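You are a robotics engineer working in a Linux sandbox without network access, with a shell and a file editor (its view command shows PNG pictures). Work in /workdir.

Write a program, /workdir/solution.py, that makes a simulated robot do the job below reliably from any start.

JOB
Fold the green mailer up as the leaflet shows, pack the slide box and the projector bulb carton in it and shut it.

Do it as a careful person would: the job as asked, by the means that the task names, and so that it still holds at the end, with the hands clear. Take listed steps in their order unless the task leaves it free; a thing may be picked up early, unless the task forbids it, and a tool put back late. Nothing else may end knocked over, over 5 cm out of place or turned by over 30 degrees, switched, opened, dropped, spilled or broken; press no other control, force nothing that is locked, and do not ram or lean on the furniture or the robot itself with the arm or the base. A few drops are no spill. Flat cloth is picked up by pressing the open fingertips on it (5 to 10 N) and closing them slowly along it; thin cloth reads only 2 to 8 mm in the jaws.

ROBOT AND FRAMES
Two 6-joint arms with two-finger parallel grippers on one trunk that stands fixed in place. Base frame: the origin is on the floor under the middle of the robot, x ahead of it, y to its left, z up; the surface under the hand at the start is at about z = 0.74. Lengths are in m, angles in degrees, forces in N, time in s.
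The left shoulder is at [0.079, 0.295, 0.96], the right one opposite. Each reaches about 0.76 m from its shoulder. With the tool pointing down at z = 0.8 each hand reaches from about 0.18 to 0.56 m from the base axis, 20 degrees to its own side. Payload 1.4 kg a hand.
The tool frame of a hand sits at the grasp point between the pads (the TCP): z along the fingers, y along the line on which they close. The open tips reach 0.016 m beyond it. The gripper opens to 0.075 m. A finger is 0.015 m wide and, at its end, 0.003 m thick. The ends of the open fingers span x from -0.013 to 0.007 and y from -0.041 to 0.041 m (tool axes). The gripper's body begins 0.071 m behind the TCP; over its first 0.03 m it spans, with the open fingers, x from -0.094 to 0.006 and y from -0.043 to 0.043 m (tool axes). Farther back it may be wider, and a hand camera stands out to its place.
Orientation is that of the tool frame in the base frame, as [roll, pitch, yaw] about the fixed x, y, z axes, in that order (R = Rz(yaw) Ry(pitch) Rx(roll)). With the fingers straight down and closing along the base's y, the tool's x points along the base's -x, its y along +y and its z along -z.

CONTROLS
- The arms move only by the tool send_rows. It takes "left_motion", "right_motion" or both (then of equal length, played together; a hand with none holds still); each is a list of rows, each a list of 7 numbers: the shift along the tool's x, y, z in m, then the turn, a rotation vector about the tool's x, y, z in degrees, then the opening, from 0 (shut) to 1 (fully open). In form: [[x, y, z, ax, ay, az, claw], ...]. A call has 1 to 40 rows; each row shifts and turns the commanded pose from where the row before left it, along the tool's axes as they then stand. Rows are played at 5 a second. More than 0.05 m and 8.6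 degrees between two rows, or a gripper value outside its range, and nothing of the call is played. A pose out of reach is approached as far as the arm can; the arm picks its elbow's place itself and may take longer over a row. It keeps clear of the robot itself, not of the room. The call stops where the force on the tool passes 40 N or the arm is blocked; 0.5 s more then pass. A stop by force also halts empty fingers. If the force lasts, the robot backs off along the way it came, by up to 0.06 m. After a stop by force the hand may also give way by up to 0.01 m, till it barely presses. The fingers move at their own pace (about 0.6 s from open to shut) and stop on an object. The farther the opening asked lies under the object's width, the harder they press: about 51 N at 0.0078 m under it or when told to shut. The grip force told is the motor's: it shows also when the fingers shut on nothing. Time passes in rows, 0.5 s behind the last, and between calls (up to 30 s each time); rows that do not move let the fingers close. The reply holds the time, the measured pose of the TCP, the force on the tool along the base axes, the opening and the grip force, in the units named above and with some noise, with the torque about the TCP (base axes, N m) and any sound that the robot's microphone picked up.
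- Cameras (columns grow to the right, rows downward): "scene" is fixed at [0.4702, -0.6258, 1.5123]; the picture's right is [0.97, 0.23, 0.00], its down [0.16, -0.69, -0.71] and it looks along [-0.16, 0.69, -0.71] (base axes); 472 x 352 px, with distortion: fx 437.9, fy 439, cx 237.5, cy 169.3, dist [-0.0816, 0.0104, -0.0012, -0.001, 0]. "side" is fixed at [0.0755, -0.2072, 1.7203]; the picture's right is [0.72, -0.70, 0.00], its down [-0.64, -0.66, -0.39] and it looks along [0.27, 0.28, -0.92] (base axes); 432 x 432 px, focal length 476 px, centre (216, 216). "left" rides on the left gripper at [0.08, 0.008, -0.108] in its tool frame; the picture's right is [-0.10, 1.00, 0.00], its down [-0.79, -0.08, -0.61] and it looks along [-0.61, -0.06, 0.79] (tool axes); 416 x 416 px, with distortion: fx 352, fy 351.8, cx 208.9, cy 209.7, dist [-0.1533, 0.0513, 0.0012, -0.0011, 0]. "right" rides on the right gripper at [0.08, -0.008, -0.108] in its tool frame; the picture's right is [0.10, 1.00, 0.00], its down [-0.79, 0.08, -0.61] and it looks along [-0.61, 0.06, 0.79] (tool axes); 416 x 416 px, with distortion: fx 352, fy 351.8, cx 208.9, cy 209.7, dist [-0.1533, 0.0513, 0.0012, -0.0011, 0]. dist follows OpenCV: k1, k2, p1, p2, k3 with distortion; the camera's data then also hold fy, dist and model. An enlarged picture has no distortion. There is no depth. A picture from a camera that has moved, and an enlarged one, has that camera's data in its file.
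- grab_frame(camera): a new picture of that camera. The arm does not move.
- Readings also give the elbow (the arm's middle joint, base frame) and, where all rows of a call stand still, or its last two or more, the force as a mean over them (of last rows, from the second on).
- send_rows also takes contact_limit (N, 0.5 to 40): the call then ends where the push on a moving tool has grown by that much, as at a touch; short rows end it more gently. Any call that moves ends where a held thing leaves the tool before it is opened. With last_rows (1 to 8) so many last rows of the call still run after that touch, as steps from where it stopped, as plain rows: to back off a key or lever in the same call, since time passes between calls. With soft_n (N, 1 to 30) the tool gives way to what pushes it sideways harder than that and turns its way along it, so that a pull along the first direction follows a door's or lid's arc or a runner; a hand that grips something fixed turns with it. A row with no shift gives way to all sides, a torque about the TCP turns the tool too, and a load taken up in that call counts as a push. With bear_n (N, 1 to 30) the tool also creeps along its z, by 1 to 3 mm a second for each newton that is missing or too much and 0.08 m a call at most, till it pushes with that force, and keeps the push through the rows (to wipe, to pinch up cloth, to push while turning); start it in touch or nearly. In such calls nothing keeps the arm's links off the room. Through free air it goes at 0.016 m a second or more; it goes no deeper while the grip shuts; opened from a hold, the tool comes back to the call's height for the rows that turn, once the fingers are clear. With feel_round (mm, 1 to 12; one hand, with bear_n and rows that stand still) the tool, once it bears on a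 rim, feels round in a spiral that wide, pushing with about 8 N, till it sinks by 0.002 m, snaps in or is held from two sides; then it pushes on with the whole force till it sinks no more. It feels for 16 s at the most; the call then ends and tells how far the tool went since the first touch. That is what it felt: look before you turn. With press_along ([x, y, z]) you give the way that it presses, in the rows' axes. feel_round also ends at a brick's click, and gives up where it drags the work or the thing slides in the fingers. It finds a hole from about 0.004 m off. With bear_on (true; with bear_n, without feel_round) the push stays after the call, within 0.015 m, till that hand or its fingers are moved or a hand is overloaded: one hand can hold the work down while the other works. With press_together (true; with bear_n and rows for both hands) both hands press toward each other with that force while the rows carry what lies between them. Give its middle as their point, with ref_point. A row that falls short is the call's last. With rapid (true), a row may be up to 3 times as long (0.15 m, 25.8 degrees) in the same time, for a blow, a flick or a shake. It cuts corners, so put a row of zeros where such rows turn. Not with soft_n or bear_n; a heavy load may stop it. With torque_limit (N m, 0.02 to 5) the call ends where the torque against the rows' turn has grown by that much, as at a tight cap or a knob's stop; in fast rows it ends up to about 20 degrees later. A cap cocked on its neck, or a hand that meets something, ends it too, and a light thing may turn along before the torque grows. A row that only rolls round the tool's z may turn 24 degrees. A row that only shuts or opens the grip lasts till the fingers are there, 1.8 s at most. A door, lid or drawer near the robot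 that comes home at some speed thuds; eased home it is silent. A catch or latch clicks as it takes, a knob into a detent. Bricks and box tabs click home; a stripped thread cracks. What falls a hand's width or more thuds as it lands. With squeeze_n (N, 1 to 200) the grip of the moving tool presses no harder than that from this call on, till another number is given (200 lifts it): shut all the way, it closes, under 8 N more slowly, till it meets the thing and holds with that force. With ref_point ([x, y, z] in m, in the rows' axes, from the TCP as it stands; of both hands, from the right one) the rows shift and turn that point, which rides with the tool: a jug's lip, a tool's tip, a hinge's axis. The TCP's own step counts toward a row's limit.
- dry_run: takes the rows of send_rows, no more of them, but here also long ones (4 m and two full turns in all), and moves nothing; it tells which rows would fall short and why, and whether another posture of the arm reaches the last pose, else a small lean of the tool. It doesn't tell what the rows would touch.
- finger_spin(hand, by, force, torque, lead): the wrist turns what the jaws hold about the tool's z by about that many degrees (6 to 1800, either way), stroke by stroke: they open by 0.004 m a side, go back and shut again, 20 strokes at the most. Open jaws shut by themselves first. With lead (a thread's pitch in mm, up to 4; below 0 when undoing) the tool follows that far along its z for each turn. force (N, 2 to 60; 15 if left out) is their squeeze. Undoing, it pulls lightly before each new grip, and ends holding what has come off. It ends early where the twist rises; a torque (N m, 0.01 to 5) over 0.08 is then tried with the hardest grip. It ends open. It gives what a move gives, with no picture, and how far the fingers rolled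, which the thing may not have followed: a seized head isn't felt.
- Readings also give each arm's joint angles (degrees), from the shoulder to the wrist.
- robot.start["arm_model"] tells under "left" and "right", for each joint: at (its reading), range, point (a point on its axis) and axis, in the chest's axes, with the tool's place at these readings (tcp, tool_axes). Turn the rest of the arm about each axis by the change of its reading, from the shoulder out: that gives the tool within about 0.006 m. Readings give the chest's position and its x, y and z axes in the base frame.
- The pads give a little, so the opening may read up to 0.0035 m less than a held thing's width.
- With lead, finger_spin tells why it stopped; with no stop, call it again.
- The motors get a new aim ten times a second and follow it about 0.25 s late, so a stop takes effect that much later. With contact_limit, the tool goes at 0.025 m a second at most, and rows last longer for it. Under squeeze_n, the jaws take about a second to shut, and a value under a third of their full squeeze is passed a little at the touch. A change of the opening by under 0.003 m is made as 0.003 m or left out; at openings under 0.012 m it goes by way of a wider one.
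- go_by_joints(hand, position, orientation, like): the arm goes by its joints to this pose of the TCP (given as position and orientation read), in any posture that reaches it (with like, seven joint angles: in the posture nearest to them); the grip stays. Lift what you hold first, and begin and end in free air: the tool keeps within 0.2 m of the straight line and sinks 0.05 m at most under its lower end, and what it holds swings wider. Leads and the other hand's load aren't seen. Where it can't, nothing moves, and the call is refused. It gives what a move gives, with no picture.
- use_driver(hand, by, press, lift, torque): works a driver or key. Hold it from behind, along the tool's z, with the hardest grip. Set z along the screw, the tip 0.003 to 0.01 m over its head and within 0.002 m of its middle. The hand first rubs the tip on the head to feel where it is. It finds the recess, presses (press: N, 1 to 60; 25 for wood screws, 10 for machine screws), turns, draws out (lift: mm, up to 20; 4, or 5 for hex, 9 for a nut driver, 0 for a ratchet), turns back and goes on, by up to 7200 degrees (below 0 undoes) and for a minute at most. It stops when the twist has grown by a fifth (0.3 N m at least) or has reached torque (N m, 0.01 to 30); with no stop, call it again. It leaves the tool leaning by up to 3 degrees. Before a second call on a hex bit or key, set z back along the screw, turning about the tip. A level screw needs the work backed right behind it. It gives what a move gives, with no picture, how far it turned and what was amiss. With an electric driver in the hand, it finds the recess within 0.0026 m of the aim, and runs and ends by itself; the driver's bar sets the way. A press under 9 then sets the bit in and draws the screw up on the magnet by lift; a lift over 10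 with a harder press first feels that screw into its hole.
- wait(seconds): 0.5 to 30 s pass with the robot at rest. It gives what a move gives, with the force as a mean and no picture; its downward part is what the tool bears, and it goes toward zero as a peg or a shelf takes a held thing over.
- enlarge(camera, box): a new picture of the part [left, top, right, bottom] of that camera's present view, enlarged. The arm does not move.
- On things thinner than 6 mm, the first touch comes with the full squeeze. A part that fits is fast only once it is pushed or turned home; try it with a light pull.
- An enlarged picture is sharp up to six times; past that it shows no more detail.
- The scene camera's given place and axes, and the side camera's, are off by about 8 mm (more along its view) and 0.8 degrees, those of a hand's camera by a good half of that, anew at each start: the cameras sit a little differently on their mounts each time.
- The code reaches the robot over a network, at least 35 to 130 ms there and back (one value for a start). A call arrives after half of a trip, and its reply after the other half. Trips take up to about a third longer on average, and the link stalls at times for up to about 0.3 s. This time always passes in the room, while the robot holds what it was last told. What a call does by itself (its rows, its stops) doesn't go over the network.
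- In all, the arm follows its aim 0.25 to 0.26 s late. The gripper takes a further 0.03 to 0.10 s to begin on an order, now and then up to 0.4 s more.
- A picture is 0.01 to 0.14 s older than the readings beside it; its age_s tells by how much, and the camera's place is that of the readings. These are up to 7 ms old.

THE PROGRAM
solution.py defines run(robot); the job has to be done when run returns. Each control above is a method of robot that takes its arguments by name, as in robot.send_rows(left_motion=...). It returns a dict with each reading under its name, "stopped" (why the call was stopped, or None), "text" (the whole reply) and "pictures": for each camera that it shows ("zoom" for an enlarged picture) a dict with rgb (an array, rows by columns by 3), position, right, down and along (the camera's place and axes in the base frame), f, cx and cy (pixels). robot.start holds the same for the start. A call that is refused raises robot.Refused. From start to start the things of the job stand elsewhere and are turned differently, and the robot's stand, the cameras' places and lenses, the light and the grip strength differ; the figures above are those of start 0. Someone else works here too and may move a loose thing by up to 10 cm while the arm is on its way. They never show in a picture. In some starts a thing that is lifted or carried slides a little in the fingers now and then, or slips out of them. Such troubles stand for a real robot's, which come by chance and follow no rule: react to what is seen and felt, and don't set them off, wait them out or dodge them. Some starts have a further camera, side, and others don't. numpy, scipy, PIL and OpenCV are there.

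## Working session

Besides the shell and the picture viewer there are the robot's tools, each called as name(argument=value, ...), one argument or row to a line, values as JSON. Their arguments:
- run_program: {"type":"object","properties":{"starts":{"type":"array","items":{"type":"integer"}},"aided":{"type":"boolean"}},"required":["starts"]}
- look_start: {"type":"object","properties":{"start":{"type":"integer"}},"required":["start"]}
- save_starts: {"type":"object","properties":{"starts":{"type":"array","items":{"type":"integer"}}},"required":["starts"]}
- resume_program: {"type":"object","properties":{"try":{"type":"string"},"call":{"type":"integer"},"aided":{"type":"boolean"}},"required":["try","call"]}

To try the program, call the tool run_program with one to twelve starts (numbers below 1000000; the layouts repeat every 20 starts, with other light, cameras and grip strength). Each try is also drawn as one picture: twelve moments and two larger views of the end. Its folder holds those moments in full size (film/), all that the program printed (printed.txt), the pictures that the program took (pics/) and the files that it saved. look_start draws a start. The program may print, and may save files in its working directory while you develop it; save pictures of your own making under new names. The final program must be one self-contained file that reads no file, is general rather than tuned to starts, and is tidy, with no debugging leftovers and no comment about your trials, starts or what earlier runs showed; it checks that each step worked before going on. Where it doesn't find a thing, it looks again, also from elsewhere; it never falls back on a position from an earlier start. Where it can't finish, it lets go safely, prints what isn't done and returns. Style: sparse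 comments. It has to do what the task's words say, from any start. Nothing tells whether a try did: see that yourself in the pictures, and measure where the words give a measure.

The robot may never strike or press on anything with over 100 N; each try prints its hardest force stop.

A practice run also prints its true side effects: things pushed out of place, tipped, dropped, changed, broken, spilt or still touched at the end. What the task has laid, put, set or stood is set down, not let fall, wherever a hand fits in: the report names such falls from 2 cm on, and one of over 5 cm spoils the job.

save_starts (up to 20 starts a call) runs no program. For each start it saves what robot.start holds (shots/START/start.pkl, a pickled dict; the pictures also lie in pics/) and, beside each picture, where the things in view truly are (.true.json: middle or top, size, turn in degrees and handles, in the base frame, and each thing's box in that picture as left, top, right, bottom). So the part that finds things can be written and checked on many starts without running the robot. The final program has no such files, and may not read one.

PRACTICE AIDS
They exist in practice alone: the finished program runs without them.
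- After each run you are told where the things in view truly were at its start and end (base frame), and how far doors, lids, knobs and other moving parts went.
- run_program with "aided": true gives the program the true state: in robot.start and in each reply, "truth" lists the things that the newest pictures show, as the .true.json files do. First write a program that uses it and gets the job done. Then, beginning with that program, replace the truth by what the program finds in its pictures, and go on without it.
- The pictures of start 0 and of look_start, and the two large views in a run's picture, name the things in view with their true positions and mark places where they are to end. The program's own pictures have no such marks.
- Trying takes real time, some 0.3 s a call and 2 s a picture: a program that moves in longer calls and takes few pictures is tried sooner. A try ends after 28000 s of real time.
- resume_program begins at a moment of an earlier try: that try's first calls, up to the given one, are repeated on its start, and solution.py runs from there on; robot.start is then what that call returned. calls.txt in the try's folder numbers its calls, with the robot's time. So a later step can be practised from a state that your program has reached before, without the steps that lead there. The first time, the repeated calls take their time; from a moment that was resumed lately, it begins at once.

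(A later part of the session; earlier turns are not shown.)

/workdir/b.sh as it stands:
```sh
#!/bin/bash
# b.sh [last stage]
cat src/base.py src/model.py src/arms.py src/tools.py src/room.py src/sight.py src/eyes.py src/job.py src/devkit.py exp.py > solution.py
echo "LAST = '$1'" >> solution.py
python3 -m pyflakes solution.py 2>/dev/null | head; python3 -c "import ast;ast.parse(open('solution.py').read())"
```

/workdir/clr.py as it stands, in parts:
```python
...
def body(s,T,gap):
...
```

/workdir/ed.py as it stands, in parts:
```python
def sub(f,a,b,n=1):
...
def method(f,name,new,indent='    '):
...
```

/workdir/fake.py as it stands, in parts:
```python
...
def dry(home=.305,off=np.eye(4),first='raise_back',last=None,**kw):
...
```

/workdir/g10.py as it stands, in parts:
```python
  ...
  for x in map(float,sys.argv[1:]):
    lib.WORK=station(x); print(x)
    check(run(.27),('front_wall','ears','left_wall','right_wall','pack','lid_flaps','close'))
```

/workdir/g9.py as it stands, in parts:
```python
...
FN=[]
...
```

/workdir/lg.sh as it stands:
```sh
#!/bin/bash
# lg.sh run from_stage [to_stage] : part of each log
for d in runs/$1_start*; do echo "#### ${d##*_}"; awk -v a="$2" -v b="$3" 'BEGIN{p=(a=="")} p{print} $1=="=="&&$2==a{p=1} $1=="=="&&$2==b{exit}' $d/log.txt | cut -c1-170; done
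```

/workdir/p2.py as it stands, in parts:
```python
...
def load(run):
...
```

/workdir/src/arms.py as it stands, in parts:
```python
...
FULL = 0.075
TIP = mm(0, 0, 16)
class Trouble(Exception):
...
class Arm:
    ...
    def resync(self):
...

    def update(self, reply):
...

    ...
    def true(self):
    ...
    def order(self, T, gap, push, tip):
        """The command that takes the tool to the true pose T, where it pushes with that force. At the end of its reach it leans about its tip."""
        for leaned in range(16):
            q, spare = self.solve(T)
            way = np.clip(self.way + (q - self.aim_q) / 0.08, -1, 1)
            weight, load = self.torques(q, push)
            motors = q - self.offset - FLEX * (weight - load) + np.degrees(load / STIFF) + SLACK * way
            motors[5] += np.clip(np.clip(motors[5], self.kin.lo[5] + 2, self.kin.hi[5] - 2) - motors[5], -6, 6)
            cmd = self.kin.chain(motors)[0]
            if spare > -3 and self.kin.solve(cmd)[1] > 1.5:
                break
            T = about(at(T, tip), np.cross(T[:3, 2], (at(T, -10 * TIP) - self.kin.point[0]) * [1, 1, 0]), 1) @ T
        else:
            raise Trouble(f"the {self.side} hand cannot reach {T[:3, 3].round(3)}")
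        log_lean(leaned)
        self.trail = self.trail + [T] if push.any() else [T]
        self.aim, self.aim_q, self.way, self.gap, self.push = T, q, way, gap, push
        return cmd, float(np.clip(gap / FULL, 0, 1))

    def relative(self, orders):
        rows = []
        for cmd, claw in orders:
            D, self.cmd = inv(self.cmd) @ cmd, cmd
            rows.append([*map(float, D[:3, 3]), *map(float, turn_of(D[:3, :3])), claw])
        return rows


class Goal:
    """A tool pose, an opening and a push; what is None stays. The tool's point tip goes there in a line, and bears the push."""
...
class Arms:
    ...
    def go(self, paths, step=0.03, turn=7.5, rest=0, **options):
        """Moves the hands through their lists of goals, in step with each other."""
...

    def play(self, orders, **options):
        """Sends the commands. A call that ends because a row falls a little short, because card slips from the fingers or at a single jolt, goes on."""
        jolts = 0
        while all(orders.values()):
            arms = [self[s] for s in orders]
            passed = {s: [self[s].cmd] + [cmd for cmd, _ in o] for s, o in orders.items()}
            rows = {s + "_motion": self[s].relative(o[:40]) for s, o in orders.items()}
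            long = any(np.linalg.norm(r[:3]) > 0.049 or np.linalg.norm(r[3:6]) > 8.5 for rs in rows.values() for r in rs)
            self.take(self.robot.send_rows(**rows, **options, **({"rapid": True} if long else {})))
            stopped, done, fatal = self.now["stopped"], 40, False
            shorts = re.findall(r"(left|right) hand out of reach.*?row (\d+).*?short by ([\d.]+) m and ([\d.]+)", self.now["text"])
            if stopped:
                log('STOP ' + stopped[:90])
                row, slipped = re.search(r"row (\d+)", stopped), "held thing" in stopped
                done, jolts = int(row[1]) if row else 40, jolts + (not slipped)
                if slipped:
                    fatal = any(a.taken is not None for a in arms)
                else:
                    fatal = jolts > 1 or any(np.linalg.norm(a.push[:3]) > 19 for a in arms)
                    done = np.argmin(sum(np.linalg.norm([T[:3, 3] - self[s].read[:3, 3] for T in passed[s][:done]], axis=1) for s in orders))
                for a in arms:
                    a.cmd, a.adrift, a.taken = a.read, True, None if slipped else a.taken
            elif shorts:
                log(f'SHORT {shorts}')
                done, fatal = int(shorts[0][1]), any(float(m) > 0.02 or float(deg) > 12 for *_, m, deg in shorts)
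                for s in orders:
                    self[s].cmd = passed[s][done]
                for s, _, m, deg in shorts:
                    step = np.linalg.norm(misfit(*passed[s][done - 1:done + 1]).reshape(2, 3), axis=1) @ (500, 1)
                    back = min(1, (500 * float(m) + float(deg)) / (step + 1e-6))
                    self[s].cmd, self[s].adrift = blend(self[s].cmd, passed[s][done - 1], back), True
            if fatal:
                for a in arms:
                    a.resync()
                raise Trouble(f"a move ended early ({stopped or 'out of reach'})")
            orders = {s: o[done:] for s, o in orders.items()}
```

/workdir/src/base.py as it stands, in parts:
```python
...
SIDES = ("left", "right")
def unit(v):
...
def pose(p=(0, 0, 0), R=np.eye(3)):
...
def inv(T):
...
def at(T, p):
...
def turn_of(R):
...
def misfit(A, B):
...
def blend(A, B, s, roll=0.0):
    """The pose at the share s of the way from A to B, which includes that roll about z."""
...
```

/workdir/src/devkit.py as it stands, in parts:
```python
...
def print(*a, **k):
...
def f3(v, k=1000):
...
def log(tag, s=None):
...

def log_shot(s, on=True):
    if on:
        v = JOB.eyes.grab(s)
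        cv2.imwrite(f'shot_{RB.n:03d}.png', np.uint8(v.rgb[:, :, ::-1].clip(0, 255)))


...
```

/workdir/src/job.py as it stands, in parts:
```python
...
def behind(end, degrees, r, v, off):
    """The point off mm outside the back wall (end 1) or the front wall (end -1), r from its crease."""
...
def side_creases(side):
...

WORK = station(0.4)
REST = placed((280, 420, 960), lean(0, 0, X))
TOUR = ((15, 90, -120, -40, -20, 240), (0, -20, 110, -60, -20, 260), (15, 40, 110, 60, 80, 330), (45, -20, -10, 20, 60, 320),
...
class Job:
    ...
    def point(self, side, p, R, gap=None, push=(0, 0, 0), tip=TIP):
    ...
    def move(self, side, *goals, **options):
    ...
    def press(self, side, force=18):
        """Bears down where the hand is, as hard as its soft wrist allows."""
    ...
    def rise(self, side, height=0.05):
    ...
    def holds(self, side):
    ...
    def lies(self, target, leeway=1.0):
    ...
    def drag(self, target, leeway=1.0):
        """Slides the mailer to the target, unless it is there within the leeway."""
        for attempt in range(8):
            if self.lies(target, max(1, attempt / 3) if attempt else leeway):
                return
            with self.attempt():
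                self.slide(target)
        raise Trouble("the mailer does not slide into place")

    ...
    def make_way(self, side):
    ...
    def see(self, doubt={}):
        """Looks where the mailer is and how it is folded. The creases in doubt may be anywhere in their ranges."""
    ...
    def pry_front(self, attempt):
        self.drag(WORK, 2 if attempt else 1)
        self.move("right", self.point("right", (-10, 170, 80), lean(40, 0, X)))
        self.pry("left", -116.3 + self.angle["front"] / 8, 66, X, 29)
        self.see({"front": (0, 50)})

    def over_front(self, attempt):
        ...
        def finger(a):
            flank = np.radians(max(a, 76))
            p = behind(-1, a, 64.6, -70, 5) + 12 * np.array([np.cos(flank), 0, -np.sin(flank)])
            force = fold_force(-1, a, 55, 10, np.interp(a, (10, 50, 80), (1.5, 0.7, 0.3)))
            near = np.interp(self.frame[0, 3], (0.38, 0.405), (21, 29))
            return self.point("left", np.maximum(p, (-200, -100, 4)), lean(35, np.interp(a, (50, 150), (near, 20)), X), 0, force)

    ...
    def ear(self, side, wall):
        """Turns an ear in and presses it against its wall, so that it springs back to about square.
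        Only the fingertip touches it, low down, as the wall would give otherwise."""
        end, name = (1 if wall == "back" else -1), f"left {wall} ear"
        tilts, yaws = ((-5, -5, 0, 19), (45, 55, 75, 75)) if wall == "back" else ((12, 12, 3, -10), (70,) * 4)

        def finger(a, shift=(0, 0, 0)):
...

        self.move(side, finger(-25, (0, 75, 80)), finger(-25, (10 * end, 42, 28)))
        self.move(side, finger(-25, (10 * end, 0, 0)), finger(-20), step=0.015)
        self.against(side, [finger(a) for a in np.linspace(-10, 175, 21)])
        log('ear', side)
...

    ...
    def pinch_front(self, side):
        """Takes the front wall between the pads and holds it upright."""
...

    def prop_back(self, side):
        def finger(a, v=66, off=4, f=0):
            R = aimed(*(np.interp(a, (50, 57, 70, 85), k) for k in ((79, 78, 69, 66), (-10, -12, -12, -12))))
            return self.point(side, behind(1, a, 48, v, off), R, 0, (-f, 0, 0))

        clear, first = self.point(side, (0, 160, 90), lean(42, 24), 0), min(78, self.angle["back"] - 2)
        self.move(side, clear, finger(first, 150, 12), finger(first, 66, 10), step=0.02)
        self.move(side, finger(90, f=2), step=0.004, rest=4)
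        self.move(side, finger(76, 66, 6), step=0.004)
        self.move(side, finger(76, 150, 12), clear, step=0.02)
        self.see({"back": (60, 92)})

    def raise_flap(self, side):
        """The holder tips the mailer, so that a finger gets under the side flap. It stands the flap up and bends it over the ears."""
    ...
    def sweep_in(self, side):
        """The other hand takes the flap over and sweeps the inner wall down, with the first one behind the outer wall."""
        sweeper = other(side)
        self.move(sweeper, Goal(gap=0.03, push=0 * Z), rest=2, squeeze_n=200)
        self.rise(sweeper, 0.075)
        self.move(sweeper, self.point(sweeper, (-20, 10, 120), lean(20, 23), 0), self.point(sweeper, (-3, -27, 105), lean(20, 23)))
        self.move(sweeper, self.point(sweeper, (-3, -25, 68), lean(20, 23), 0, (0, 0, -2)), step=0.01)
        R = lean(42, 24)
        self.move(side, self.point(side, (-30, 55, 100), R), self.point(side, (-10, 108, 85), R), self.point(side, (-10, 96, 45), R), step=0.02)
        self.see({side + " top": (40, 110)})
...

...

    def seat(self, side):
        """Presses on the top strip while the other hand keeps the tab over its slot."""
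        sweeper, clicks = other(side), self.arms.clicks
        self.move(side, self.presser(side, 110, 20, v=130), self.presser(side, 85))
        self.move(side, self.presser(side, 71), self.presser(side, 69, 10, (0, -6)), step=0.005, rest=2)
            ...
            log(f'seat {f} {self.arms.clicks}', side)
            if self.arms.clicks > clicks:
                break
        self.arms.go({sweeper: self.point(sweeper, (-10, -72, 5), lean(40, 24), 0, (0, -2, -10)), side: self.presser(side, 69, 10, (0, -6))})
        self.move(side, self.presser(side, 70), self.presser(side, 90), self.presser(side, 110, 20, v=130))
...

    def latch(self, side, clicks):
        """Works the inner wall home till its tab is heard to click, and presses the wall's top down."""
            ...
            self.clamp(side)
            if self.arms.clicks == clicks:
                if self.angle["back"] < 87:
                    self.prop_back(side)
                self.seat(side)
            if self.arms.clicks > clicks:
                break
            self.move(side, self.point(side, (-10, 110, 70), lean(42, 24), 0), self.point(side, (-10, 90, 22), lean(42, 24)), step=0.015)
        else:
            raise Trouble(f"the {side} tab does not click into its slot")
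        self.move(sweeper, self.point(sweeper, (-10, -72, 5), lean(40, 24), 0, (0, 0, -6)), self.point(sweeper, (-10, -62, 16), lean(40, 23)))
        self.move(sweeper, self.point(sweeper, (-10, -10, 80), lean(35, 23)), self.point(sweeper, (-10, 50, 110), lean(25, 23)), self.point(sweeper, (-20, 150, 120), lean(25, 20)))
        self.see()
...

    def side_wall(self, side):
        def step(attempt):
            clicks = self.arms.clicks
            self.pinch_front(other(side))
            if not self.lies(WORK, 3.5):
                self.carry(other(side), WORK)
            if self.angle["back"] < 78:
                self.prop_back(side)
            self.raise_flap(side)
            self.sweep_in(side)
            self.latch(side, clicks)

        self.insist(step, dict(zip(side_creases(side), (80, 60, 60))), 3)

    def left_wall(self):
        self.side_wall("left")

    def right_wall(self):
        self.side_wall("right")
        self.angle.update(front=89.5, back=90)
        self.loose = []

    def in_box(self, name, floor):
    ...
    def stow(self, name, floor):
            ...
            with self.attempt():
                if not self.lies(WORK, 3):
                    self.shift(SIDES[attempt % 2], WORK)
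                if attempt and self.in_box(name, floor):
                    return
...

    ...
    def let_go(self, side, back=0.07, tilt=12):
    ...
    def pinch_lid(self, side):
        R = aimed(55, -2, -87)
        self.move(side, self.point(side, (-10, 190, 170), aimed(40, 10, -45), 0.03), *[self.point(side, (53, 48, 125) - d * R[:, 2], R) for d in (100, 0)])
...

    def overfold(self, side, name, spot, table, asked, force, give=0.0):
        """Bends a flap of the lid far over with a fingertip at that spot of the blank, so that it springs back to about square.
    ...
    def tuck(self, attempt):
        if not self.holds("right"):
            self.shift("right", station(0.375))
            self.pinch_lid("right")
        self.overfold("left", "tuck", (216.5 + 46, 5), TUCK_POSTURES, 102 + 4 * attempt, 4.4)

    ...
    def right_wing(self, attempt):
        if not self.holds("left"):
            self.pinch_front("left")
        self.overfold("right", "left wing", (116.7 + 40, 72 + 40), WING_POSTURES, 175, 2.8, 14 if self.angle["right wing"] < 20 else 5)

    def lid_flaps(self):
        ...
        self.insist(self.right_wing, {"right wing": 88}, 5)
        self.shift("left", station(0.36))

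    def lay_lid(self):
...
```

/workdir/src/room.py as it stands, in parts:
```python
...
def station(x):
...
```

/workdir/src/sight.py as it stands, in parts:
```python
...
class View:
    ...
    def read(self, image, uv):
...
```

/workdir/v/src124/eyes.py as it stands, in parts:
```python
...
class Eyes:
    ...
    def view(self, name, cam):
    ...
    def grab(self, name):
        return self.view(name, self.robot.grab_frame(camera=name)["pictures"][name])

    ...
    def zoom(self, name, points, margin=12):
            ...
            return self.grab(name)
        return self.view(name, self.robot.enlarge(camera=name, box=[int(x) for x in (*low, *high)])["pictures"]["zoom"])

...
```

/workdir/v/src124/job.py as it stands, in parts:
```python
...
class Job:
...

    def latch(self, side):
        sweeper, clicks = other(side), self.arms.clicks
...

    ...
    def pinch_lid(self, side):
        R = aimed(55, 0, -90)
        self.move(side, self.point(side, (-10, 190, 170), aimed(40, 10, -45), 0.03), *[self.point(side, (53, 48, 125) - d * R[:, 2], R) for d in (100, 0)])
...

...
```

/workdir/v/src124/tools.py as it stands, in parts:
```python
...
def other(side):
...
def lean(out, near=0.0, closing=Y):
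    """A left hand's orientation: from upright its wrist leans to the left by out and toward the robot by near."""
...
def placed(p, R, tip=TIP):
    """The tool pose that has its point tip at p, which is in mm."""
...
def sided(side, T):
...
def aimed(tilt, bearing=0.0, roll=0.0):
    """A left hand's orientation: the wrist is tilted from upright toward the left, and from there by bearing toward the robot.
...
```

```bash
cd /workdir && sed -n 60,232p src/sight.py; cat sv.py; cat ed.py
```

```text
    return pose(x[:3], Rot.from_rotvec(x[3:6], degrees=True).as_matrix())


def twists(T):
    """The motions of a shift along each axis of T and of a degree's turn about it."""
    a = T[:3, :3].T
    return np.block([[a, 0 * a], [np.radians(np.cross(T[:3, 3], a)), np.radians(a)]])


class View:
    """A picture without distortion, taken from the pose T. What the arms hide counts as unknown."""

    def __init__(self, name, cam, T, hulls):
        self.name, self.T, self.told = name, T, camera_pose(cam)
        self.f, self.c = np.array([cam["f"], cam.get("fy", cam["f"])]), np.array([cam["cx"], cam["cy"]])
        K = np.array([[self.f[0], 0, self.c[0]], [0, self.f[1], self.c[1]], [0, 0, 1]])
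        self.rgb = cv2.undistort(np.float32(cam["rgb"]), K, np.array(cam.get("dist", np.zeros(5)), float))
        free = np.ones(self.rgb.shape[:2], np.uint8)
        for hull in hulls:
            if at(inv(T), hull)[:, 2].min() > 0.012:
                cv2.fillConvexPoly(free, cv2.convexHull(self.project(hull).astype(np.int32)), 0)
        self.free = np.float32(cv2.erode(free, np.ones((9, 9))))
        self.light = cv2.GaussianBlur(self.rgb[..., 1] + 6, (0, 0), 4)
        self.tint = cv2.GaussianBlur(self.rgb @ np.float32([-0.59, 1, -0.41]), (0, 0), 0.7) / self.light / 0.3
        self.green = np.float32(np.clip(3 * self.tint - 1.5, -self.free, 1))

    def paint(self, name):
        """How much each pixel has of an item's colour."""
        if name == "slide box":
            return self.free * np.clip(-self.tint - 0.4, 0, 1)
        return self.free * np.clip(2.5 * cv2.GaussianBlur(self.rgb @ np.float32([-0.85, 0, 1]), (0, 0), 0.7) / self.light - 0.1, 0, 1)

    def project(self, P):
        local = at(inv(self.T), P)
        return np.where(local[..., 2:] > 0.01, local[..., :2] / np.maximum(local[..., 2:], 0.01) * self.f + self.c, -99)

    def rays(self, uv):
        return np.c_[(uv - self.c) / self.f, np.ones(len(uv))] @ self.T[:3, :3].T

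    def read(self, image, uv):
        return cv2.remap(image, np.float32(uv).reshape(len(uv), -1, 2), None, cv2.INTER_LINEAR).reshape(uv.shape[:-1])

    def cast(self, poses, uv):
        """The number of the panel that each pixel would show, or -1."""
        eye = np.einsum("kij,ki->kj", poses[:, :3, :3], self.T[:3, 3] - poses[:, :3, 3])[:, None]
        rays = self.rays(uv) @ poses[:, :3, :3] + 1e-12
        depth = (np.sign(eye[..., 2]) * HALF - eye[..., 2]) / rays[..., 2]
        hit = (panel_at(eye + depth[..., None] * rays) == np.arange(len(poses))[:, None]) & (depth > 0)
        return np.where(hit.any(0), np.where(hit, depth, 9).argmin(0), -1)

    def edges(self, poses, reach):
        """Looks for the ends of the green faces, up to reach from where they should be.
        For each point: how clear its edge is, how far out it lies, how it answers a twist, and its panel."""
        R, eye = poses[RIM_PANEL, :3, :3], self.T[:3, 3]
        P, out = np.einsum("nij,nj->ni", R, RIM) + poses[RIM_PANEL, :3, 3], np.einsum("nij,nj->ni", R, RIM_OUT)
        P += HALF * R[..., 2] * np.sign(((eye - P) * R[..., 2]).sum(1))[:, None]
        across = np.cross(P - eye, np.cross(R[..., 2], out))
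        across *= (np.sign((across * out).sum(1)) / np.linalg.norm(across, axis=1))[:, None]
        uv, normal = self.project(P), across @ self.T[:3, :2]
        normal /= np.linalg.norm(normal, axis=1)[:, None] + 1e-9
        scale = ((self.project(P + 0.001 * across) - uv) * normal).sum(1) / 0.001
        k = np.flatnonzero((self.read(self.free, uv + 2 * normal) > 0.9) & (scale > 0))
        rind = CUT[k] * 2 * HALF * scale[k] * np.sign(((eye - P[k]) * out[k]).sum(1)) * np.abs((R[k, :, 2] * across[k]).sum(1))
        k = k[(self.cast(poses, uv[k] - 2 * normal[k]) == RIM_PANEL[k]) & ((self.cast(poses, uv[k] + 3 * normal[k]) < 0) | (rind > 1.5))]
        if not len(k):
            return np.zeros(0), np.zeros(0), np.zeros((0, 6)), k
        span = np.linspace(-1, 1, 31)
        steps = np.maximum(3, reach * scale[k])[:, None] * span
        half = np.maximum(1.2, steps[:, 16:17])
        inner, outer = (uv[k, None] + (steps + s * half)[..., None] * normal[k, None] for s in (-1, 1))
        behind, beyond = self.read(self.tint, inner), self.read(self.tint, outer)
        drop = behind - beyond
        liked = drop * (behind > 0.4) * (beyond < 0.55) * self.read(self.free, outer) * (1 - 0.4 * span ** 2)
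        n, best = np.arange(len(k)), liked[:, 1:-1].argmax(1) + 1
        a, b, c = (drop[n, best + i] for i in (-1, 0, 1))
        miss = (steps[n, best] + steps[:, 16] * np.clip(0.5 * (a - c) / np.minimum(a - 2 * b + c, -1e-6), -1, 1)) / scale[k]
        return np.clip(4 * liked[n, best] - 0.8, 0, 1), miss, np.c_[across[k], np.cross(P[k], across[k])], RIM_PANEL[k]

    def agreement(self, poses):
        """How well the mailer, laid out so, explains the picture: by its area and by its edges."""
        step = np.clip(0.005 * self.f[0] / np.linalg.norm(poses[0, :3, 3] - self.T[:3, 3]), 5, 9)
        uv = np.mgrid[2:self.rgb.shape[1]:step, 2:self.rgb.shape[0]:step].reshape(2, -1).T
        green = self.read(self.green, uv)
        clear, miss, _, _ = self.edges(poses, 0.004)
        return green[green != 0] @ (self.cast(poses, uv[green != 0]) >= 0) + 2 * (clear * np.exp(-(miss / 0.003) ** 2) - 0.3).sum()


def level(T, shift, yaw):
    return pose(T[:3, 3] + shift, rot(Z, yaw) @ T[:3, :3])


def scan(probes, T, reach, turn, count=10):
    """The pose near T, on the table, where the probes gather most evidence. A probe is a view, its evidence, and points that ride on T."""
    shifts = np.mgrid[-1:1:(2 * count + 1) * 1j, -1:1:(2 * count + 1) * 1j, :1].reshape(3, -1).T * reach
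    yaws = np.linspace(-turn, turn, 2 * count + 1)
    scores = np.array([sum(view.read(image, view.project(at(level(T, 0, yaw), points) + shifts[:, None])).sum(1) for view, image, points in probes) for yaw in yaws])
    yaw, shift = np.unravel_index((scores - 1e-3 * np.abs(yaws)[:, None] - np.linalg.norm(shifts, axis=1)).argmax(), scores.shape)
    return level(T, shifts[shift], yaws[yaw]), scores.max()


def fit(views, frame, angle, spread, play, reaches=(0.012, 0.008, 0.005, 0.003, 0.002)):
    """Fits the mailer's frame and creases, each within its spread, to the edges seen. Each view may move by the play.
    Returns them with the information matrix of all these unknowns, and the share of edges found."""
    sigma = np.r_[spread, np.tile(np.repeat(play, 3), len(views))]
    x, n, cameras = np.zeros(len(sigma)), len(spread), [v.T for v in views]
    now, bent = frame, angle
    for reach in reaches:
        poses = stacked(now, bent)
        hinges = [(at(T, PANELS[c][1]), np.radians(T[:3, :3] @ PANELS[c][2])) for c, T in zip(CREASES, poses[1:])]
        motions = np.vstack([twists(now)] + [np.r_[np.cross(p, a), a] for p, a in hinges])
        seen = [v.edges(poses, reach) for v in views]
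        J = np.hstack([np.vstack([W @ motions.T * MOVES[panel] for _, _, W, panel in seen]), block_diag(*[-s[2] @ twists(v.T).T for s, v in zip(seen, views)])])
        clear, miss = (np.concatenate([s[i] for s in seen]) for i in (0, 1))
        step = np.zeros(len(x))
        for width in (0.8 * reach, 0.5 * reach, 0.3 * reach, 0.3 * reach):
            weight = clear / (1 + ((miss - J @ step) / width) ** 2) ** 2 / (0.001 + 0.1 * reach) ** 2
            information = J.T * weight @ J + np.diag(sigma ** -2.0)
            step = np.linalg.solve(information, J.T * weight @ miss - x / sigma ** 2)
        x += step
        now, bent = frame @ nudge(x), {c: angle[c] + d for c, d in zip(CREASES, x[6:])}
        for v, T, d in zip(views, cameras, x[n:].reshape(-1, 6)):
            v.T = T @ nudge(d)
    return now, bent, information, ((clear > 0.5) & (np.abs(miss) < 0.0015)).sum() / (len(clear) + 10)


def ring(name, grow):
    """Points round an item's label."""
    corners = rectangle(pose(Z * SIZE[name][2]), -LABEL[name] / 2 - grow, LABEL[name] / 2 + grow)
    return np.linspace(corners, np.roll(corners, 1, 0), 8)[1:-1].reshape(-1, 3)


def label_score(view, name, T):
    """How clearly the view shows the item's label at T, from 0 to 1."""
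    paint, seen = view.paint(name), view.read(view.free, view.project(at(T, ring(name, 0))[None])).sum()
    return sum(sign * view.read(paint, view.project(at(T, ring(name, sign * 0.0025))[None])).sum() for sign in (1, -1)) / max(seen, 18)


def match_label(views, name, near):
    if not views:
        return 0, near
    probes = [(v, sign * v.paint(name), ring(name, sign * 0.0025)) for v in views for sign in (1, -1)]
    T = scan(probes, scan(probes, near, 0.03, 90)[0], 0.005, 8, 7)[0]
    return max(label_score(v, name, T) for v in views), T


def candidates(views, name):
    """Poses on the table where the item's colour shows, the likeliest first."""
    top = np.mgrid[0.15:0.8:0.005, -0.6:0.6:0.005, :1].transpose(1, 2, 3, 0)[:, :, 0] + Z * (TABLE + SIZE[name][2])
    amount, seen = np.zeros((2, *top.shape[:2]), np.float32)
    for v in views:
        amount += v.read(v.paint(name), v.project(top))
        seen += v.read(v.free, v.project(top))
    amount = cv2.GaussianBlur(amount / (seen + 1), (0, 0), 6)
    peaks = sorted(np.argwhere((amount == cv2.dilate(amount, np.ones((9, 9)))) & (amount > 0.015)), key=lambda k: -amount[tuple(k)])
    matches = [match_label(views, name, pose([*top[tuple(k)][:2], TABLE])) for k in peaks[:8]]
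    return [T for score, T in sorted(matches, key=lambda m: -m[0]) if score > 0.06]


def track(views, frame, angle, doubt, loose):
    """Follows the mailer from its last frame and angles. The creases in doubt are searched over their ranges, the loose ones may
    have given a little. Returns the frame, the angles and the share of edges found."""
    cameras, angle = [v.T for v in views], dict(angle)
    spread = np.r_[0.01, 0.01, 0.001, 1, 1, 4, [12 if c in doubt else 4 if c in loose else 1e-6 for c in CREASES]]
    for reaches in ((0.016, 0.012, 0.008, 0.005), (0.008, 0.005, 0.003, 0.002)):
        for c, (low, high) in doubt.items():
            options = np.arange(low, high + 1, 4.0)
            angle[c] = max(options, key=lambda a: sum(v.agreement(stacked(frame, {**angle, c: a})) for v in views) - 0.05 * abs(a - angle[c]))
        for v, T in zip(views, cameras):
            v.T = T
        frame, angle, _, share = fit(views, frame, angle, spread, (0.001, 0.12), reaches)
    return frame, {**angle, **{c: np.clip(angle[c], *span) for c, span in doubt.items()}}, share


from lib import *
# sv.py [-p] see pkl ... : the views of these looks, with the estimate drawn in
ims=[]; plain='-p' in sys.argv
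for f in [a for a in sys.argv[1:] if a.endswith('pkl')]:
    A,before,doubt,frame,angle,truth,G=pickle.load(open(f,'rb'))
    for a in A:
        v=View(*a); only=[x for x in sys.argv[1:] if x in('left','right','scene','side')]
        if only and v.name not in only: continue
        im=cv2.resize(v.rgb[:,:,::-1].clip(0,255).astype(np.uint8),None,fx=2,fy=2) if plain else overlay(v,frame,angle)
        cv2.putText(im,f[-7:-4]+v.name,(5,30),0,1,(0,255,255),2); ims.append(im)
mont(ims,'v/a.png',min(4,len(ims)) if len(ims)>4 else min(len(ims),2) if len(ims)==4 else len(ims),380 if len(ims)>4 else 500)
def sub(f,a,b,n=1):
    f='src/'+f+'.py'; s=open(f).read(); assert s.count(a)>=1,(f,a); assert n==0 or s.count(a)==1,('many',f,a); open(f,'w').write(s.replace(a,b))
def method(f,name,new,indent='    '):
    import re
    f='src/'+f+'.py'; s=open(f).read()
    m=re.search(rf'^{indent}def {name}\(.*?(?=^{indent}[^\s]|^[^\s]|\Z)',s,re.S|re.M); assert m,name
    tail='\n\n' if indent else '\n\n\n'
    open(f,'w').write(s[:m.start()]+(new.strip('\n')+tail if new else '')+s[m.end():])
```

```bash
cd /workdir && ./lg.sh 127 pack lid_flaps | cut -c1-110 | awk '/^####/{p=($2=="start15"||$2=="start8"||$2=="start0")} p' | head -90; ./lg.sh 124 pack lid_flaps | cut -c1-110 | grep -A7 "pinch_lid" | head -30
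```

```text
#### start0
pinched r [-52 -48 44] e [-1 -1 -1] g2.7 
 @504 pinch_front [408 -1] 0   
 @510 carry [372 -1] -1   
 @518 pinch_lid [375 -6] 3   
over 12 l [49 5 211] e [-10 -1 3] g0.0 
over 46 l [24 5 201] e [-1 1 2] g0.0 
over 80 l [9 5 178] e [-3 1 -2] g0.0 
over 102 l [7 5 161] e [-1 2 -4] g0.0 
 @528 overfold [376 -6] 3   li=-0/3 tu=57
over 31 l [36 109 105] e [-2 -2 1] g0.0 
over 82 l [14 82 105] e [-1 -2 1] g0.0 
over 134 l [20 48 105] e [1 -1 1] g0.0 
over 175 l [44 33 105] e [-6 1 -5] g0.0 
 @538 overfold [377 -5] 3 E[4 1 0]  Lwi=99
pinched l [-52 48 44] e [-1 0 0] g2.7 
 @546 pinch_front [379 -6] 2   Rto=86?
over 31 r [27 -109 100] e [-3 3 1] g0.0 
over 82 r [7 -82 98] e [-3 3 3] g0.0 
over 134 r [20 -48 105] e [6 -0 3] g0.0 
over 175 r [44 -33 105] e [6 -2 5] g0.0 
 @557 overfold [378 -5] 3   li=0 Rwi=97?
 @563 carry [361 1] -0   
== lid_flaps 566 t=810
#### start15
pinched r [-52 -48 44] e [-1 0 -0] g2.8 
 @425 pinch_front [423 9] 4   
 @430 carry [374 -0] -1   
 @437 pinch_lid [377 -5] 3   Lin=93?
over 12 l [49 5 211] e [-4 7 -0] g0.0 
over 46 l [24 5 201] e [14 8 -1] g0.0 
over 80 l [9 5 178] e [29 9 6] g0.0 
over 102 l [7 5 161] e [33 9 12] g0.0 
 @447 overfold [376 -4] 4   tu=8
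over 13 l [48 5 211] e [-8 6 -2] g0.0 
over 48 l [23 5 200] e [10 7 1] g0.0 
over 83 l [8 5 176] e [29 7 8] g0.0 
over 106 l [7 5 157] e [33 7 15] g0.0 
 @457 overfold [375 -4] 4   tu=10
over 12 l [49 5 211] e [-9 7 -3] g0.0 
over 45 l [25 5 201] e [5 7 3] g0.0 
over 77 l [10 5 180] e [21 6 6] g0.0 
over 110 l [8 5 154] e [34 6 16] g0.0 
 @467 overfold [375 -3] 4 E[4 -1 -0]  tu=15
over 13 l [48 5 211] e [-12 6 -3] g0.0 
over 46 l [24 5 200] e [3 7 -1] g0.0 
over 80 l [9 5 178] e [16 4 7] g0.0 
over 114 l [9 5 151] e [36 7 14] g0.0 
 @477 overfold [374 -4] 4 E[4 -0 -0]  tu=22
TROUBLE the crease 'tuck' does not stay folded
~8 
#### start8
pinched r [-52 -48 44] e [-1 0 -1] g2.9 
 @471 pinch_front [412 5] -0   
 @476 carry [374 0] -0   
 @485 pinch_lid [378 -6] 3   
over 12 l [49 5 211] e [-8 -1 3] g0.0 
over 46 l [24 5 201] e [8 2 0] g0.0 
over 80 l [9 5 178] e [29 5 3] g0.0 
over 102 l [7 5 161] e [30 4 14] g0.0 
 @496 overfold [375 -6] 5   tu=18/10
over 13 l [48 5 211] e [-12 0 2] g0.0 
over 48 l [23 5 200] e [1 1 2] g0.0 
over 83 l [8 5 176] e [1 2 -1] g0.0 
over 106 l [7 5 157] e [3 3 -1] g0.0 
 @507 overfold [379 -5] 4   li=0/3 tu=58
over 31 l [36 109 105] e [-1 -3 2] g0.0 
over 82 l [14 82 105] e [0 -2 2] g0.0 
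over 134 l [20 48 105] e [3 -2 1] g0.0 
over 175 l [44 33 105] e [-5 0 -7] g0.0 
 @518 overfold [380 -4] 3   Lwi=99
pinched l [-52 48 44] e [-0 0 -1] g2.7 
 @527 pinch_front [383 -5] 3   
~8 over 31 r [27 -109 100] e [-3 3 -3] g0.0 
over 82 r [7 -82 98] e [-2 4 1] g0.0 
over 134 r [20 -48 105] e [4 1 2] g0.0 
over 175 r [44 -33 105] e [6 -2 5] g0.0 
 @538 overfold [380 -5] 3   li=0 Rwi=97?
 @544 carry [362 1] 0   
== lid_flaps 547 t=807
 @508 pinch_lid [376 -4] 0 E[2 0 1]  li=-0 tu=93/-0 Lin=90? Rto=90/80 Rin=90/99
over 12 l [49 5 211] e [-3 0 2] g0.0 
over 46 l [24 5 201] e [1 -0 -2] g0.0 
over 80 l [9 5 178] e [2 1 -2] g0.0 
over 102 l [7 5 161] e [3 2 -2] g0.0 
 @518 overfold [375 -6] 1 E[2 -1 0]  tu=56 Rto=90/80 Rin=90/99
== tuck 519 t=751
over 31 l [36 109 105] e [0 -3 0] g0.0 
--
 @519 pinch_lid [381 -3] -0   
over 12 l [49 5 211] e [-3 3 0] g0.0 
over 46 l [24 5 201] e [-2 3 -4] g0.0 
over 80 l [9 5 178] e [-0 5 -7] g0.0 
over 102 l [7 5 161] e [2 5 -4] g0.0 
 @530 overfold [382 -3] 0 E[2 1 -0]  tu=58
== tuck 531 t=786
~1 ~4 ~1 ~2 ~3 over 31 l [36 109 105] e [-3 1 0] g0.0 
--
 @468 pinch_lid [378 -4] -1   li=0 Lto=90/83 Lin=90?
over 12 l [49 5 211] e [-4 -0 1] g0.0 
over 46 l [24 5 201] e [-3 -0 -3] g0.0 
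over 80 l [9 5 178] e [-2 1 -6] g0.0 
over 102 l [7 5 161] e [-0 3 -5] g0.0 
 @479 overfold [379 -3] -0 E[2 -0 0]  tu=56 Lto=90/83
== tuck 480 t=676
~3 ~1 ~1 ~2 over 31 l [36 109 105] e [-5 -3 0] g0.0 
--
 @586 pinch_lid [377 -111] 8 E[9 6 -1]  li=-17/-2 Lwi=-7/1 Rwi=10/-2
over 12 l [49 5 211] e [-26 -2 -6] g0.0 
over 46 l [24 5 201] e [-17 -1 -8] g0.0 
```

```bash
cd /workdir && mkdir -p v/src127 && cp src/*.py v/src127/ && cat > e4.py <<'E'
from ed import *
method('arms','take','''
    def listen(self, reply):
        self.clicks += "click" in reply["text"]
        return reply

    def take(self, reply):
        self.now = self.listen(reply)
        for a in self.arm.values():
            a.update(reply)
''')
sub('eyes','self.robot.grab_frame(camera=name)["pictures"]','self.arms.listen(self.robot.grab_frame(camera=name))["pictures"]')
sub('eyes','''        return self.view(name, self.robot.enlarge(camera=name, box=[int(x) for x in (*low, *high)])["pictures"]["zoom"])''',
'''        reply = self.robot.enlarge(camera=name, box=[int(x) for x in (*low, *high)])
        return self.view(name, self.arms.listen(reply)["pictures"]["zoom"])''')
sub('arms','''        return cmd, float(np.clip(gap / FULL, 0, 1))
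''','''        return cmd, gap
''')
sub('arms','''        for cmd, claw in orders:
            D, self.cmd = inv(self.cmd) @ cmd, cmd
            rows.append([*map(float, D[:3, 3]), *map(float, turn_of(D[:3, :3])), claw])''','''        for cmd, gap in orders:
            D, self.cmd = inv(self.cmd) @ cmd, cmd
            rows.append([*map(float, D[:3, 3]), *map(float, turn_of(D[:3, :3])), float(np.clip(gap / FULL, 0, 1))])''')
method('arms','play','''
    def play(self, orders, **options):
        """Sends the commands. A call that ends because a row falls a little short, because card slips from the fingers or at a single jolt, goes on."""
        jolts = 0
        while all(orders.values()):
            passed = {s: [self[s].cmd] + [cmd for cmd, _ in o] for s, o in orders.items()}
            rows = {s + "_motion": self[s].relative(o[:40]) for s, o in orders.items()}
            long = any(np.linalg.norm(r[:3]) > 0.049 or np.linalg.norm(r[3:6]) > 8.5 for rs in rows.values() for r in rs)
            self.take(self.robot.send_rows(**rows, **options, **({"rapid": True} if long else {})))
            stopped, done, fatal = self.now["stopped"], 40, False
            shorts = re.findall(r"(left|right) hand out of reach.*?row (\\d+).*?short by ([\\d.]+) m and ([\\d.]+)", self.now["text"])
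            if stopped:
                log_stop(stopped, orders)
                row, slipped = re.search(r"row (\\d+)", stopped), "held thing" in stopped
                done, jolts = int(row[1]) if row else 40, jolts + (0.4 if slipped else 1)
                if slipped:
                    fatal = any(self[s].taken is not None for s in orders)
                    for s in orders:
                        self[s].taken = None
                else:
                    fatal = any(np.linalg.norm(self[s].push[:3]) > 19 for s in orders)
                    done = np.argmin(sum(np.linalg.norm([T[:3, 3] - self[s].read[:3, 3] for T in passed[s][:done]], axis=1) for s in orders))
                fatal |= jolts > 1
                orders = self.resumed({s: o[min(done, len(o) - 1):] for s, o in orders.items()})
            else:
                if shorts:
                    log(f'SHORT {shorts} ' + re.search(r"out of reach(.{0,70})", self.now["text"])[1])
                    done, fatal = int(shorts[0][1]), any(float(m) > 0.02 or float(deg) > 12 for *_, m, deg in shorts)
                    for s in orders:
                        self[s].cmd = passed[s][done]
                for s, _, m, deg in shorts:
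                    step = np.linalg.norm(misfit(*passed[s][done - 1:done + 1]).reshape(2, 3), axis=1) @ (500, 1)
                    back = min(1, (500 * float(m) + float(deg)) / (step + 1e-6))
                    self[s].cmd, self[s].adrift = blend(self[s].cmd, passed[s][done - 1], back), True
                orders = {s: o[done:] for s, o in orders.items()}
            if fatal:
                for s in orders:
                    self[s].resync()
                raise Trouble(f"a move ended early ({stopped or 'out of reach'})")

    def resumed(self, left_over):
        """A stop tells both hands to stay where they are. These orders ease them back into what they were doing."""
        orders, count = {}, max(map(len, left_over.values()))
        for s, a in self.arm.items():
            rest = left_over.get(s, [(a.cmd, a.gap)] * count)
            orders[s] = [(blend(a.read, rest[0][0], f), rest[0][1]) for f in (0.35, 0.7)] + rest
            a.cmd, a.adrift = a.read, True
        return orders
''')
sub('devkit','def log_shot(','''def log_stop(stopped, orders):
    import sys
    f, names = sys._getframe(1), []
    while f:
        names.append(f'{f.f_code.co_name}'); f = f.f_back
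    print('STOP', stopped[8:80], '<'.join(names[2:6]), *[f"{s[0]} {f3(at(inv(JOB.frame) @ a.true(), TIP))} F{f3(a.force, 1)} q{f3(a.q, 1)}" for s, a in JOB.arms.arm.items() if s in orders])


def log_shot(''')
sub('job','WORK = station(0.4)\n','TRAY, BOX = station(0.39), station(0.365)\n')
sub('job','self.drag(WORK,','self.drag(TRAY,',0)
sub('job','''            near = np.interp(self.frame[0, 3], (0.38, 0.405), (21, 29))
''','')
sub('job','lean(35, np.interp(a, (50, 150), (near, 20)), X)','lean(35, 21, X)')
sub('job','''        self.move(side, finger(-25, (0, 75, 80)), finger(-25, (10 * end, 42, 28)))
        self.move(side, finger(-25, (10 * end, 0, 0)), finger(-20), step=0.015)''','''        self.move(side, finger(-25, (0, 75, 80)), finger(-25, (off, 42, 28)))
        self.move(side, finger(-25, (off, 0, 0)), finger(-20), step=0.015)''')
sub('job','''        end, name = (1 if wall == "back" else -1), f"left {wall} ear"
''','''        (end, off), name = (1, 5) if wall == "back" else (-1, -10), f"left {wall} ear"
''')
method('job','prop_back','''
    def prop_back(self, side):
        def finger(a, v=69, off=4, f=0):
            return self.point(side, behind(1, a, 48, v, off), aimed(np.interp(a, (57, 70, 85), (78, 72, 70)), -4), 0, (-f, 0, 0))

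        clear, first = self.point(side, (10, 165, 90), lean(42, 18), 0), min(78, self.angle["back"] - 2)
        self.move(side, clear, finger(first, 150, 12), finger(first, off=10), step=0.02)
        self.move(side, finger(90, f=2), step=0.004, rest=4)
        self.move(side, finger(76, off=6), step=0.004)
        self.move(side, finger(76, 150, 12), clear, step=0.02)
        self.see({"back": (60, 92)})
''')
sub('job','''        self.move(sweeper, Goal(gap=0.03, push=0 * Z), rest=2, squeeze_n=200)
        self.rise(sweeper, 0.075)
''','''        if self.holds(sweeper):
            self.move(sweeper, Goal(gap=0.03, push=0 * Z), rest=2, squeeze_n=200)
            self.rise(sweeper, 0.075)
''')
sub('job','self.point(side, (-30, 55, 100), R), self.point(side, (-10, 108, 85), R)','self.point(side, (-30, 55, 100), R, 0), self.point(side, (-10, 108, 85), R)')
sub('job','''    def seat(self, side):
        """Presses on the top strip while the other hand keeps the tab over its slot."""
        sweeper, clicks = other(side), self.arms.clicks
''','''    def seat(self, side):
        """Presses on the top strip while the other hand keeps the tab over its slot."""
        sweeper = other(side)
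''')
sub('job','''            if self.arms.clicks > clicks:
                break
        self.arms.go({sweeper: self.point(sweeper, (-10, -72, 5)''','''            if self.arms.clicks:
                break
        self.arms.go({sweeper: self.point(sweeper, (-10, -72, 5)''')
sub('job','''    def latch(self, side, clicks):''','''    def latch(self, side):''')
sub('job','''            if self.arms.clicks == clicks:
                if self.angle["back"] < 87:
                    self.prop_back(side)
                self.seat(side)
            if self.arms.clicks > clicks:
                break
''','''            if not self.arms.clicks and self.angle["back"] < 87:
                self.prop_back(side)
            if not self.arms.clicks:
                self.seat(side)
            if self.arms.clicks:
                break
''')
sub('job','''        else:
            raise Trouble(f"the {side} tab does not click into its slot")
''','''        else:
            self.move(side, self.point(side, (-10, 115, 70), lean(42, 24)))
''')
method('job','side_wall','''
    def side_wall(self, side):
        """Rolls a side wall. It is done when its tab has clicked and it stands with the hands off."""
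        outer, top, inner = side_creases(side)
        for attempt in range(4):
            with self.attempt({outer: (0, 92)}):
                if self.angle[outer] < 80:
                    if attempt:
                        self.see({outer: (0, 80), top: (0, 80), inner: (0, 80)})
                    self.arms.clicks = 0
                    self.bring(other(side), BOX, 1.5)
                    if self.angle["back"] < 78:
                        self.prop_back(side)
                    self.raise_flap(side)
                self.sweep_in(side)
                self.latch(side)
            if self.angle[outer] >= 80 and self.arms.clicks:
                return
        if self.angle[outer] < 80:
            raise Trouble(f"the {side} wall does not stay rolled")
        print(f"The {side} wall stands, but its tab was not heard to click.")
''')
sub('job','''                if not self.lies(WORK, 3):
                    self.shift(SIDES[attempt % 2], WORK)
''','''                self.shift(SIDES[attempt % 2], 3.5)
''')
sub('job','self.bring(other(side), BOX, 1.5)','self.bring(other(side), 1.5)')
method('job','carry','''
    def bring(self, side, leeway=1.0):
        """Takes the box by its front wall, slides it to its place and keeps hold of it."""
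        a = self.arms[side]
        if not self.holds(side):
            self.make_way(other(side))
            self.pinch_front(side)
        for attempt in range(4):
            if self.lies(BOX, leeway + attempt / 2):
                return
            self.move(side, Goal(push=unit(BOX[:3, 3] - self.frame[:3, 3]) - Z), Goal(BOX @ inv(self.frame) @ a.true()), step=0.012, turn=3, rest=2)
            self.press(side, 8)
            self.frame = BOX
            self.see()
        raise Trouble("the box does not slide into place")
''')
method('job','shift','''
    def shift(self, side, leeway=1.0):
        """Sees to it that the box is in its place, and that this hand is off it."""
        if not self.lies(BOX, leeway):
            self.bring(side)
        self.let_go(side)
''')
sub('job','R = aimed(55, -2, -87)','R = aimed(55, 0, -90)')
sub('job','self.shift("right", station(0.375))','self.shift("right", 1.5)')
sub('job','102 + 4 * attempt, 4.4)','102 + 4 * attempt, 4.4, 7)')
sub('job','''        if not self.holds("left"):
            self.pinch_front("left")
        self.overfold("right"''','''        self.bring("left")
        self.overfold("right"''')
sub('job','''        self.shift("left", station(0.36))
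''','''        with self.attempt():
            self.shift("left")
''')
E
python3 e4.py && grep -n "WORK\|carry" src/job.py; sed -i 's/for n in (.log.,/for n in ("log_stop","log",/; ' fake.py; grep -n "log_stop" fake.py | cut -c1-80; sed -i 's/lib.WORK=station(x); print(x)/print(x)/' g10.py; python3 fake.py; python3 g10.py 0
```

```text
102:        """Sets down what the hands carry, lets go of what they hold or push, and takes them back the way they came."""
5:for n in ("log_stop","log",'log_see','log_shot','log_item','log_survey','peek'
2380
0.27 raise_back 349 spare 7 lean 0 plate 27
0.27 front_wall 171 spare 6 lean 0 plate 18
0.27 lid_flaps 316 spare 2 lean 2 plate 67
2217
0.305 raise_back 186 spare 7 lean 0 plate 61
0.305 front_wall 171 spare 6 lean 0 plate 18
0.305 lid_flaps 316 spare 2 lean 2 plate 67
[(0, 'survey'), (1, 'square'), (2, 'raise_back'), (3, 'back_wall'), (4, 'front_wall'), (5, 'ears'), (6, 'left_wall'), (7, 'right_wall'), (8, 'pack'), (9, 'lid_flaps'), (10, 'close')]
0.0
  front_wall over_front l leaf -156 j4 plate 18 m5 spare 6 lean 0
  ears ear r leaf 4 rail plate 53 m5 spare 10 lean 0
  ears ear l leaf 5 rail plate 64 cam spare 10 lean 0
  left_wall prop_back l leaf 3 m5 plate 57 cam spare 12 lean 0
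  lid_flaps pinch_lid r leaf -116 rail plate 136 rail spare 7 lean 0
  lid_flaps overfold l leaf -36 m5 plate 68 cam spare 2 lean 2
  lid_flaps overfold r leaf -37 j4 plate 68 cam spare 2 lean 2
  lid_flaps let_go r leaf -116 rail plate 191 m5 spare 7 lean 0
```

```bash
cd /workdir && cat > g11.py <<'E'
import fake, clr, numpy as np, sys, pickle
from fake import *
from scipy.spatial.distance import cdist
PAIRS=[]; _p=lib.Arms.play
def play2(self,orders,**o):
    f=sys._getframe(1); names=[]
    while f: names.append(f.f_code.co_name); f=f.f_back
    fn=next((n for n in names if n in lib.Job.__dict__ and n not in('move','against','press','hold','rise','travel','unload')),'?')
    for k in range(len(next(iter(orders.values())))):
        PAIRS.append((fake.STAGE[0],fn,*[orders[s][k][0] if s in orders else self[s].cmd for s in SIDES]))
    _p(self,orders,**o)
lib.Arms.play=play2
def dist(L,R):
    B=[clr.body(s,T,.02)[0] for s,T in zip(SIDES,(L,R))]
    d={(a_,b_):(cdist(a[:,:3],b[:,:3])-a[:,3:]-b[:,3]).min()*1000 for a_,a in B[0].items() for b_,b in B[1].items() if a_ not in('tip','finger','rail') and b_ not in ('tip','finger','rail')}
    k=min(d,key=d.get); return d[k],k
def worst(home,last=None,first='raise_back'):
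    PAIRS.clear(); dry(home,last=last); W={}
    for st,fn,L,R in PAIRS:
        if np.linalg.norm(at(L,[0,0,-.1])-at(R,[0,0,-.1]))>.3: continue
        d,k=dist(L,R)
        if d<W.get((st,fn),(70,))[0]: W[st,fn]=(d,k,L,R)
    return W
if __name__=='__main__':
    out=[]
    for home in (.27,.305):
        for key,w in worst(home,'raise_back' if home<.3 else None).items():
            print(home,key,round(w[0]),w[1]); out.append((f'{home} {key[0]} {key[1]} {w[0]:.0f} {w[1][0]}/{w[1][1]}',w[2],w[3]))
    pickle.dump(out,open('v/pairs.pkl','wb'))
E
python3 g11.py; cat > exp.py <<'E'


def run(robot):
    arms = Arms(robot)
    arms.go({s: Goal(sided(s, placed((330, 250, 900), lean(20)))) for s in SIDES}, rest=2)
    for tag, L, R in pickle.load(open('/workdir/v/pairs.pkl', 'rb')):
        u = unit(at(L, [0, 0, -.1]) - at(R, [0, 0, -.1]))
        rows = {}
        for s, T, k in zip(SIDES, (L, R), (.5, -.5)):
            a = copy(arms[s])
            rows[s + '_motion'] = a.relative([(pose(k * u * .12) @ T, .02)] + [(pose(k * u * d / 1000) @ T, .02) for d in range(30, -80, -3)])
        try:
            t = robot.dry_run(**rows)['text']
        except robot.Refused as e:
            t = 'refused ' + str(e)
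        n = re.findall(r'row (\d+)', t)
        print(tag, '| margin', 3 * (int(n[0]) - 2) - 30 if n else None, '|', t[:150].replace('\n', ' '))
E
./b.sh
```

```text
0.305 ('ears', 'ear') 47 ('j4', 'cam')
0.305 ('left_wall', 'sweep_in') 64 ('cyl', 'cyl')
0.305 ('left_wall', 'clamp') 26 ('cyl', 'cyl')
0.305 ('left_wall', 'seat') 25 ('cyl', 'cyl')
0.305 ('right_wall', 'sweep_in') 64 ('cyl', 'cyl')
0.305 ('right_wall', 'clamp') 26 ('cyl', 'cyl')
0.305 ('right_wall', 'seat') 25 ('cyl', 'cyl')
0.305 ('lid_flaps', 'overfold') 29 ('box', 'cam')
```

run_program(
  starts=[18],
  aided=true,
)

```text
start 18: the program ran to its end; ended at 4 s after 9 calls; force stops 0; side effects: none; picture: runs/128_start18/film.png
truly, at the start (base frame, m): green mailer middle [0.336, -0.103, 0.741], turned -91.0 degrees; slide box middle [0.49, 0.253, 0.749], turned -8.0 degrees; green mailer inside top [0.34, -0.103, 0.743], turned -91.0 degrees; projector bulb carton middle [0.543, -0.367, 0.749], turned -74.0 degrees; pump strainer middle [0.375, 0.65, 0.904], turned -90.0 degrees; pump housing middle [0.384, 0.642, 0.869], turned -90.0 degrees; pump gasket middle [0.375, 0.65, 0.841], turned -90.0 degrees; scrap tray middle [0.45, 0.415, 0.754], turned -90.0 degrees; worn impeller middle [0.27, 0.46, 0.753], turned -90.0 degrees; pump motor middle [0.375, 0.65, 0.828], turned -90.0 degrees; knurled panel nut middle [0.26, -0.551, 0.755], turned -90.0 degrees; knurled panel nut middle [0.26, -0.609, 0.755], turned -90.0 degrees; cartridge fuse middle [0.321, -0.58, 0.761], turned -90.0 degrees; cartridge fuse middle [0.369, -0.58, 0.761], turned -90.0 degrees; fuse parts board middle [0.35, -0.58, 0.752], turned -90.0 degrees; main plug middle [0.44, -0.58, 0.772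], turned -90.0 degrees
truly, at the end (base frame, m): green mailer middle [0.336, -0.103, 0.741], turned -91.0 degrees; slide box middle [0.49, 0.253, 0.749], turned -8.0 degrees; green mailer inside top [0.34, -0.103, 0.743], turned -91.0 degrees; projector bulb carton middle [0.543, -0.367, 0.749], turned -74.0 degrees; green mailer right wall top middle [0.333, -0.255, 0.741], turned to -0.0 degrees (shut 90.0, open 0.0); green mailer right inner wall middle [0.333, -0.29, 0.741], turned to -0.0 degrees (shut 90.0, open 0.0); green mailer right outer wall middle [0.334, -0.219, 0.741], turned to -0.0 degrees (shut 90.0, open 0.0); green mailer right front ear middle [0.252, -0.204, 0.741], turned to -0.0 degrees (shut 90.0, open 0.0); green mailer right back ear middle [0.417, -0.207, 0.741], turned to 0.0 degrees (shut 90.0, open 0.0); green mailer left inner wall middle [0.34, 0.084, 0.741], turned to -0.0 degrees (shut 90.0, open 0.0); green mailer front wall middle [0.252, -0.102, 0.741], turned to 0.0 degrees (shut 90.0, open 0.0); green mailer back wall middle [0.42, -0.105, 0.741], turned to -0.0 degrees (shut 90.0, open 0.0); green mailer right lid wing middle [0.501, -0.202, 0.741], turned to 0.0 degrees (shut 90.0, open 0.0); scrap tray middle [0.45, 0.415, 0.754], turned -90.0 degrees; worn impeller middle [0.27, 0.46, 0.753], turned -90.0 degrees; green mailer left wall top middle [0.339, 0.049, 0.741], turned to -0.0 degrees (shut 90.0, open 0.0)
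truly, parts that move: green mailer right wall top turns from 90 (shut) to 0 (open) degrees: -0 at the start, -0 to -0 on the way, -0 at the end; green mailer right inner wall turns from 90 (shut) to 0 (open) degrees: -0 at the start, -0 to -0 on the way, -0 at the end; green mailer right outer wall turns from 90 (shut) to 0 (open) degrees: -0 at the start, -0 to -0 on the way, -0 at the end; green mailer right front ear turns from 90 (shut) to 0 (open) degrees: -0 at the start, -0 to -0 on the way, -0 at the end; green mailer right back ear turns from 90 (shut) to 0 (open) degrees: 0 at the start, 0 to 0 on the way, 0 at the end; green mailer left inner wall turns from 90 (shut) to 0 (open) degrees: -0 at the start, -0 to -0 on the way, -0 at the end; green mailer front wall turns from 90 (shut) to 0 (open) degrees: 0 at the start, 0 to 0 on the way, 0 at the end; green mailer back wall turns from 90 (shut) to 0 (open) degrees: -0 at the start, -0 to -0 on the way, -0 at the end
```

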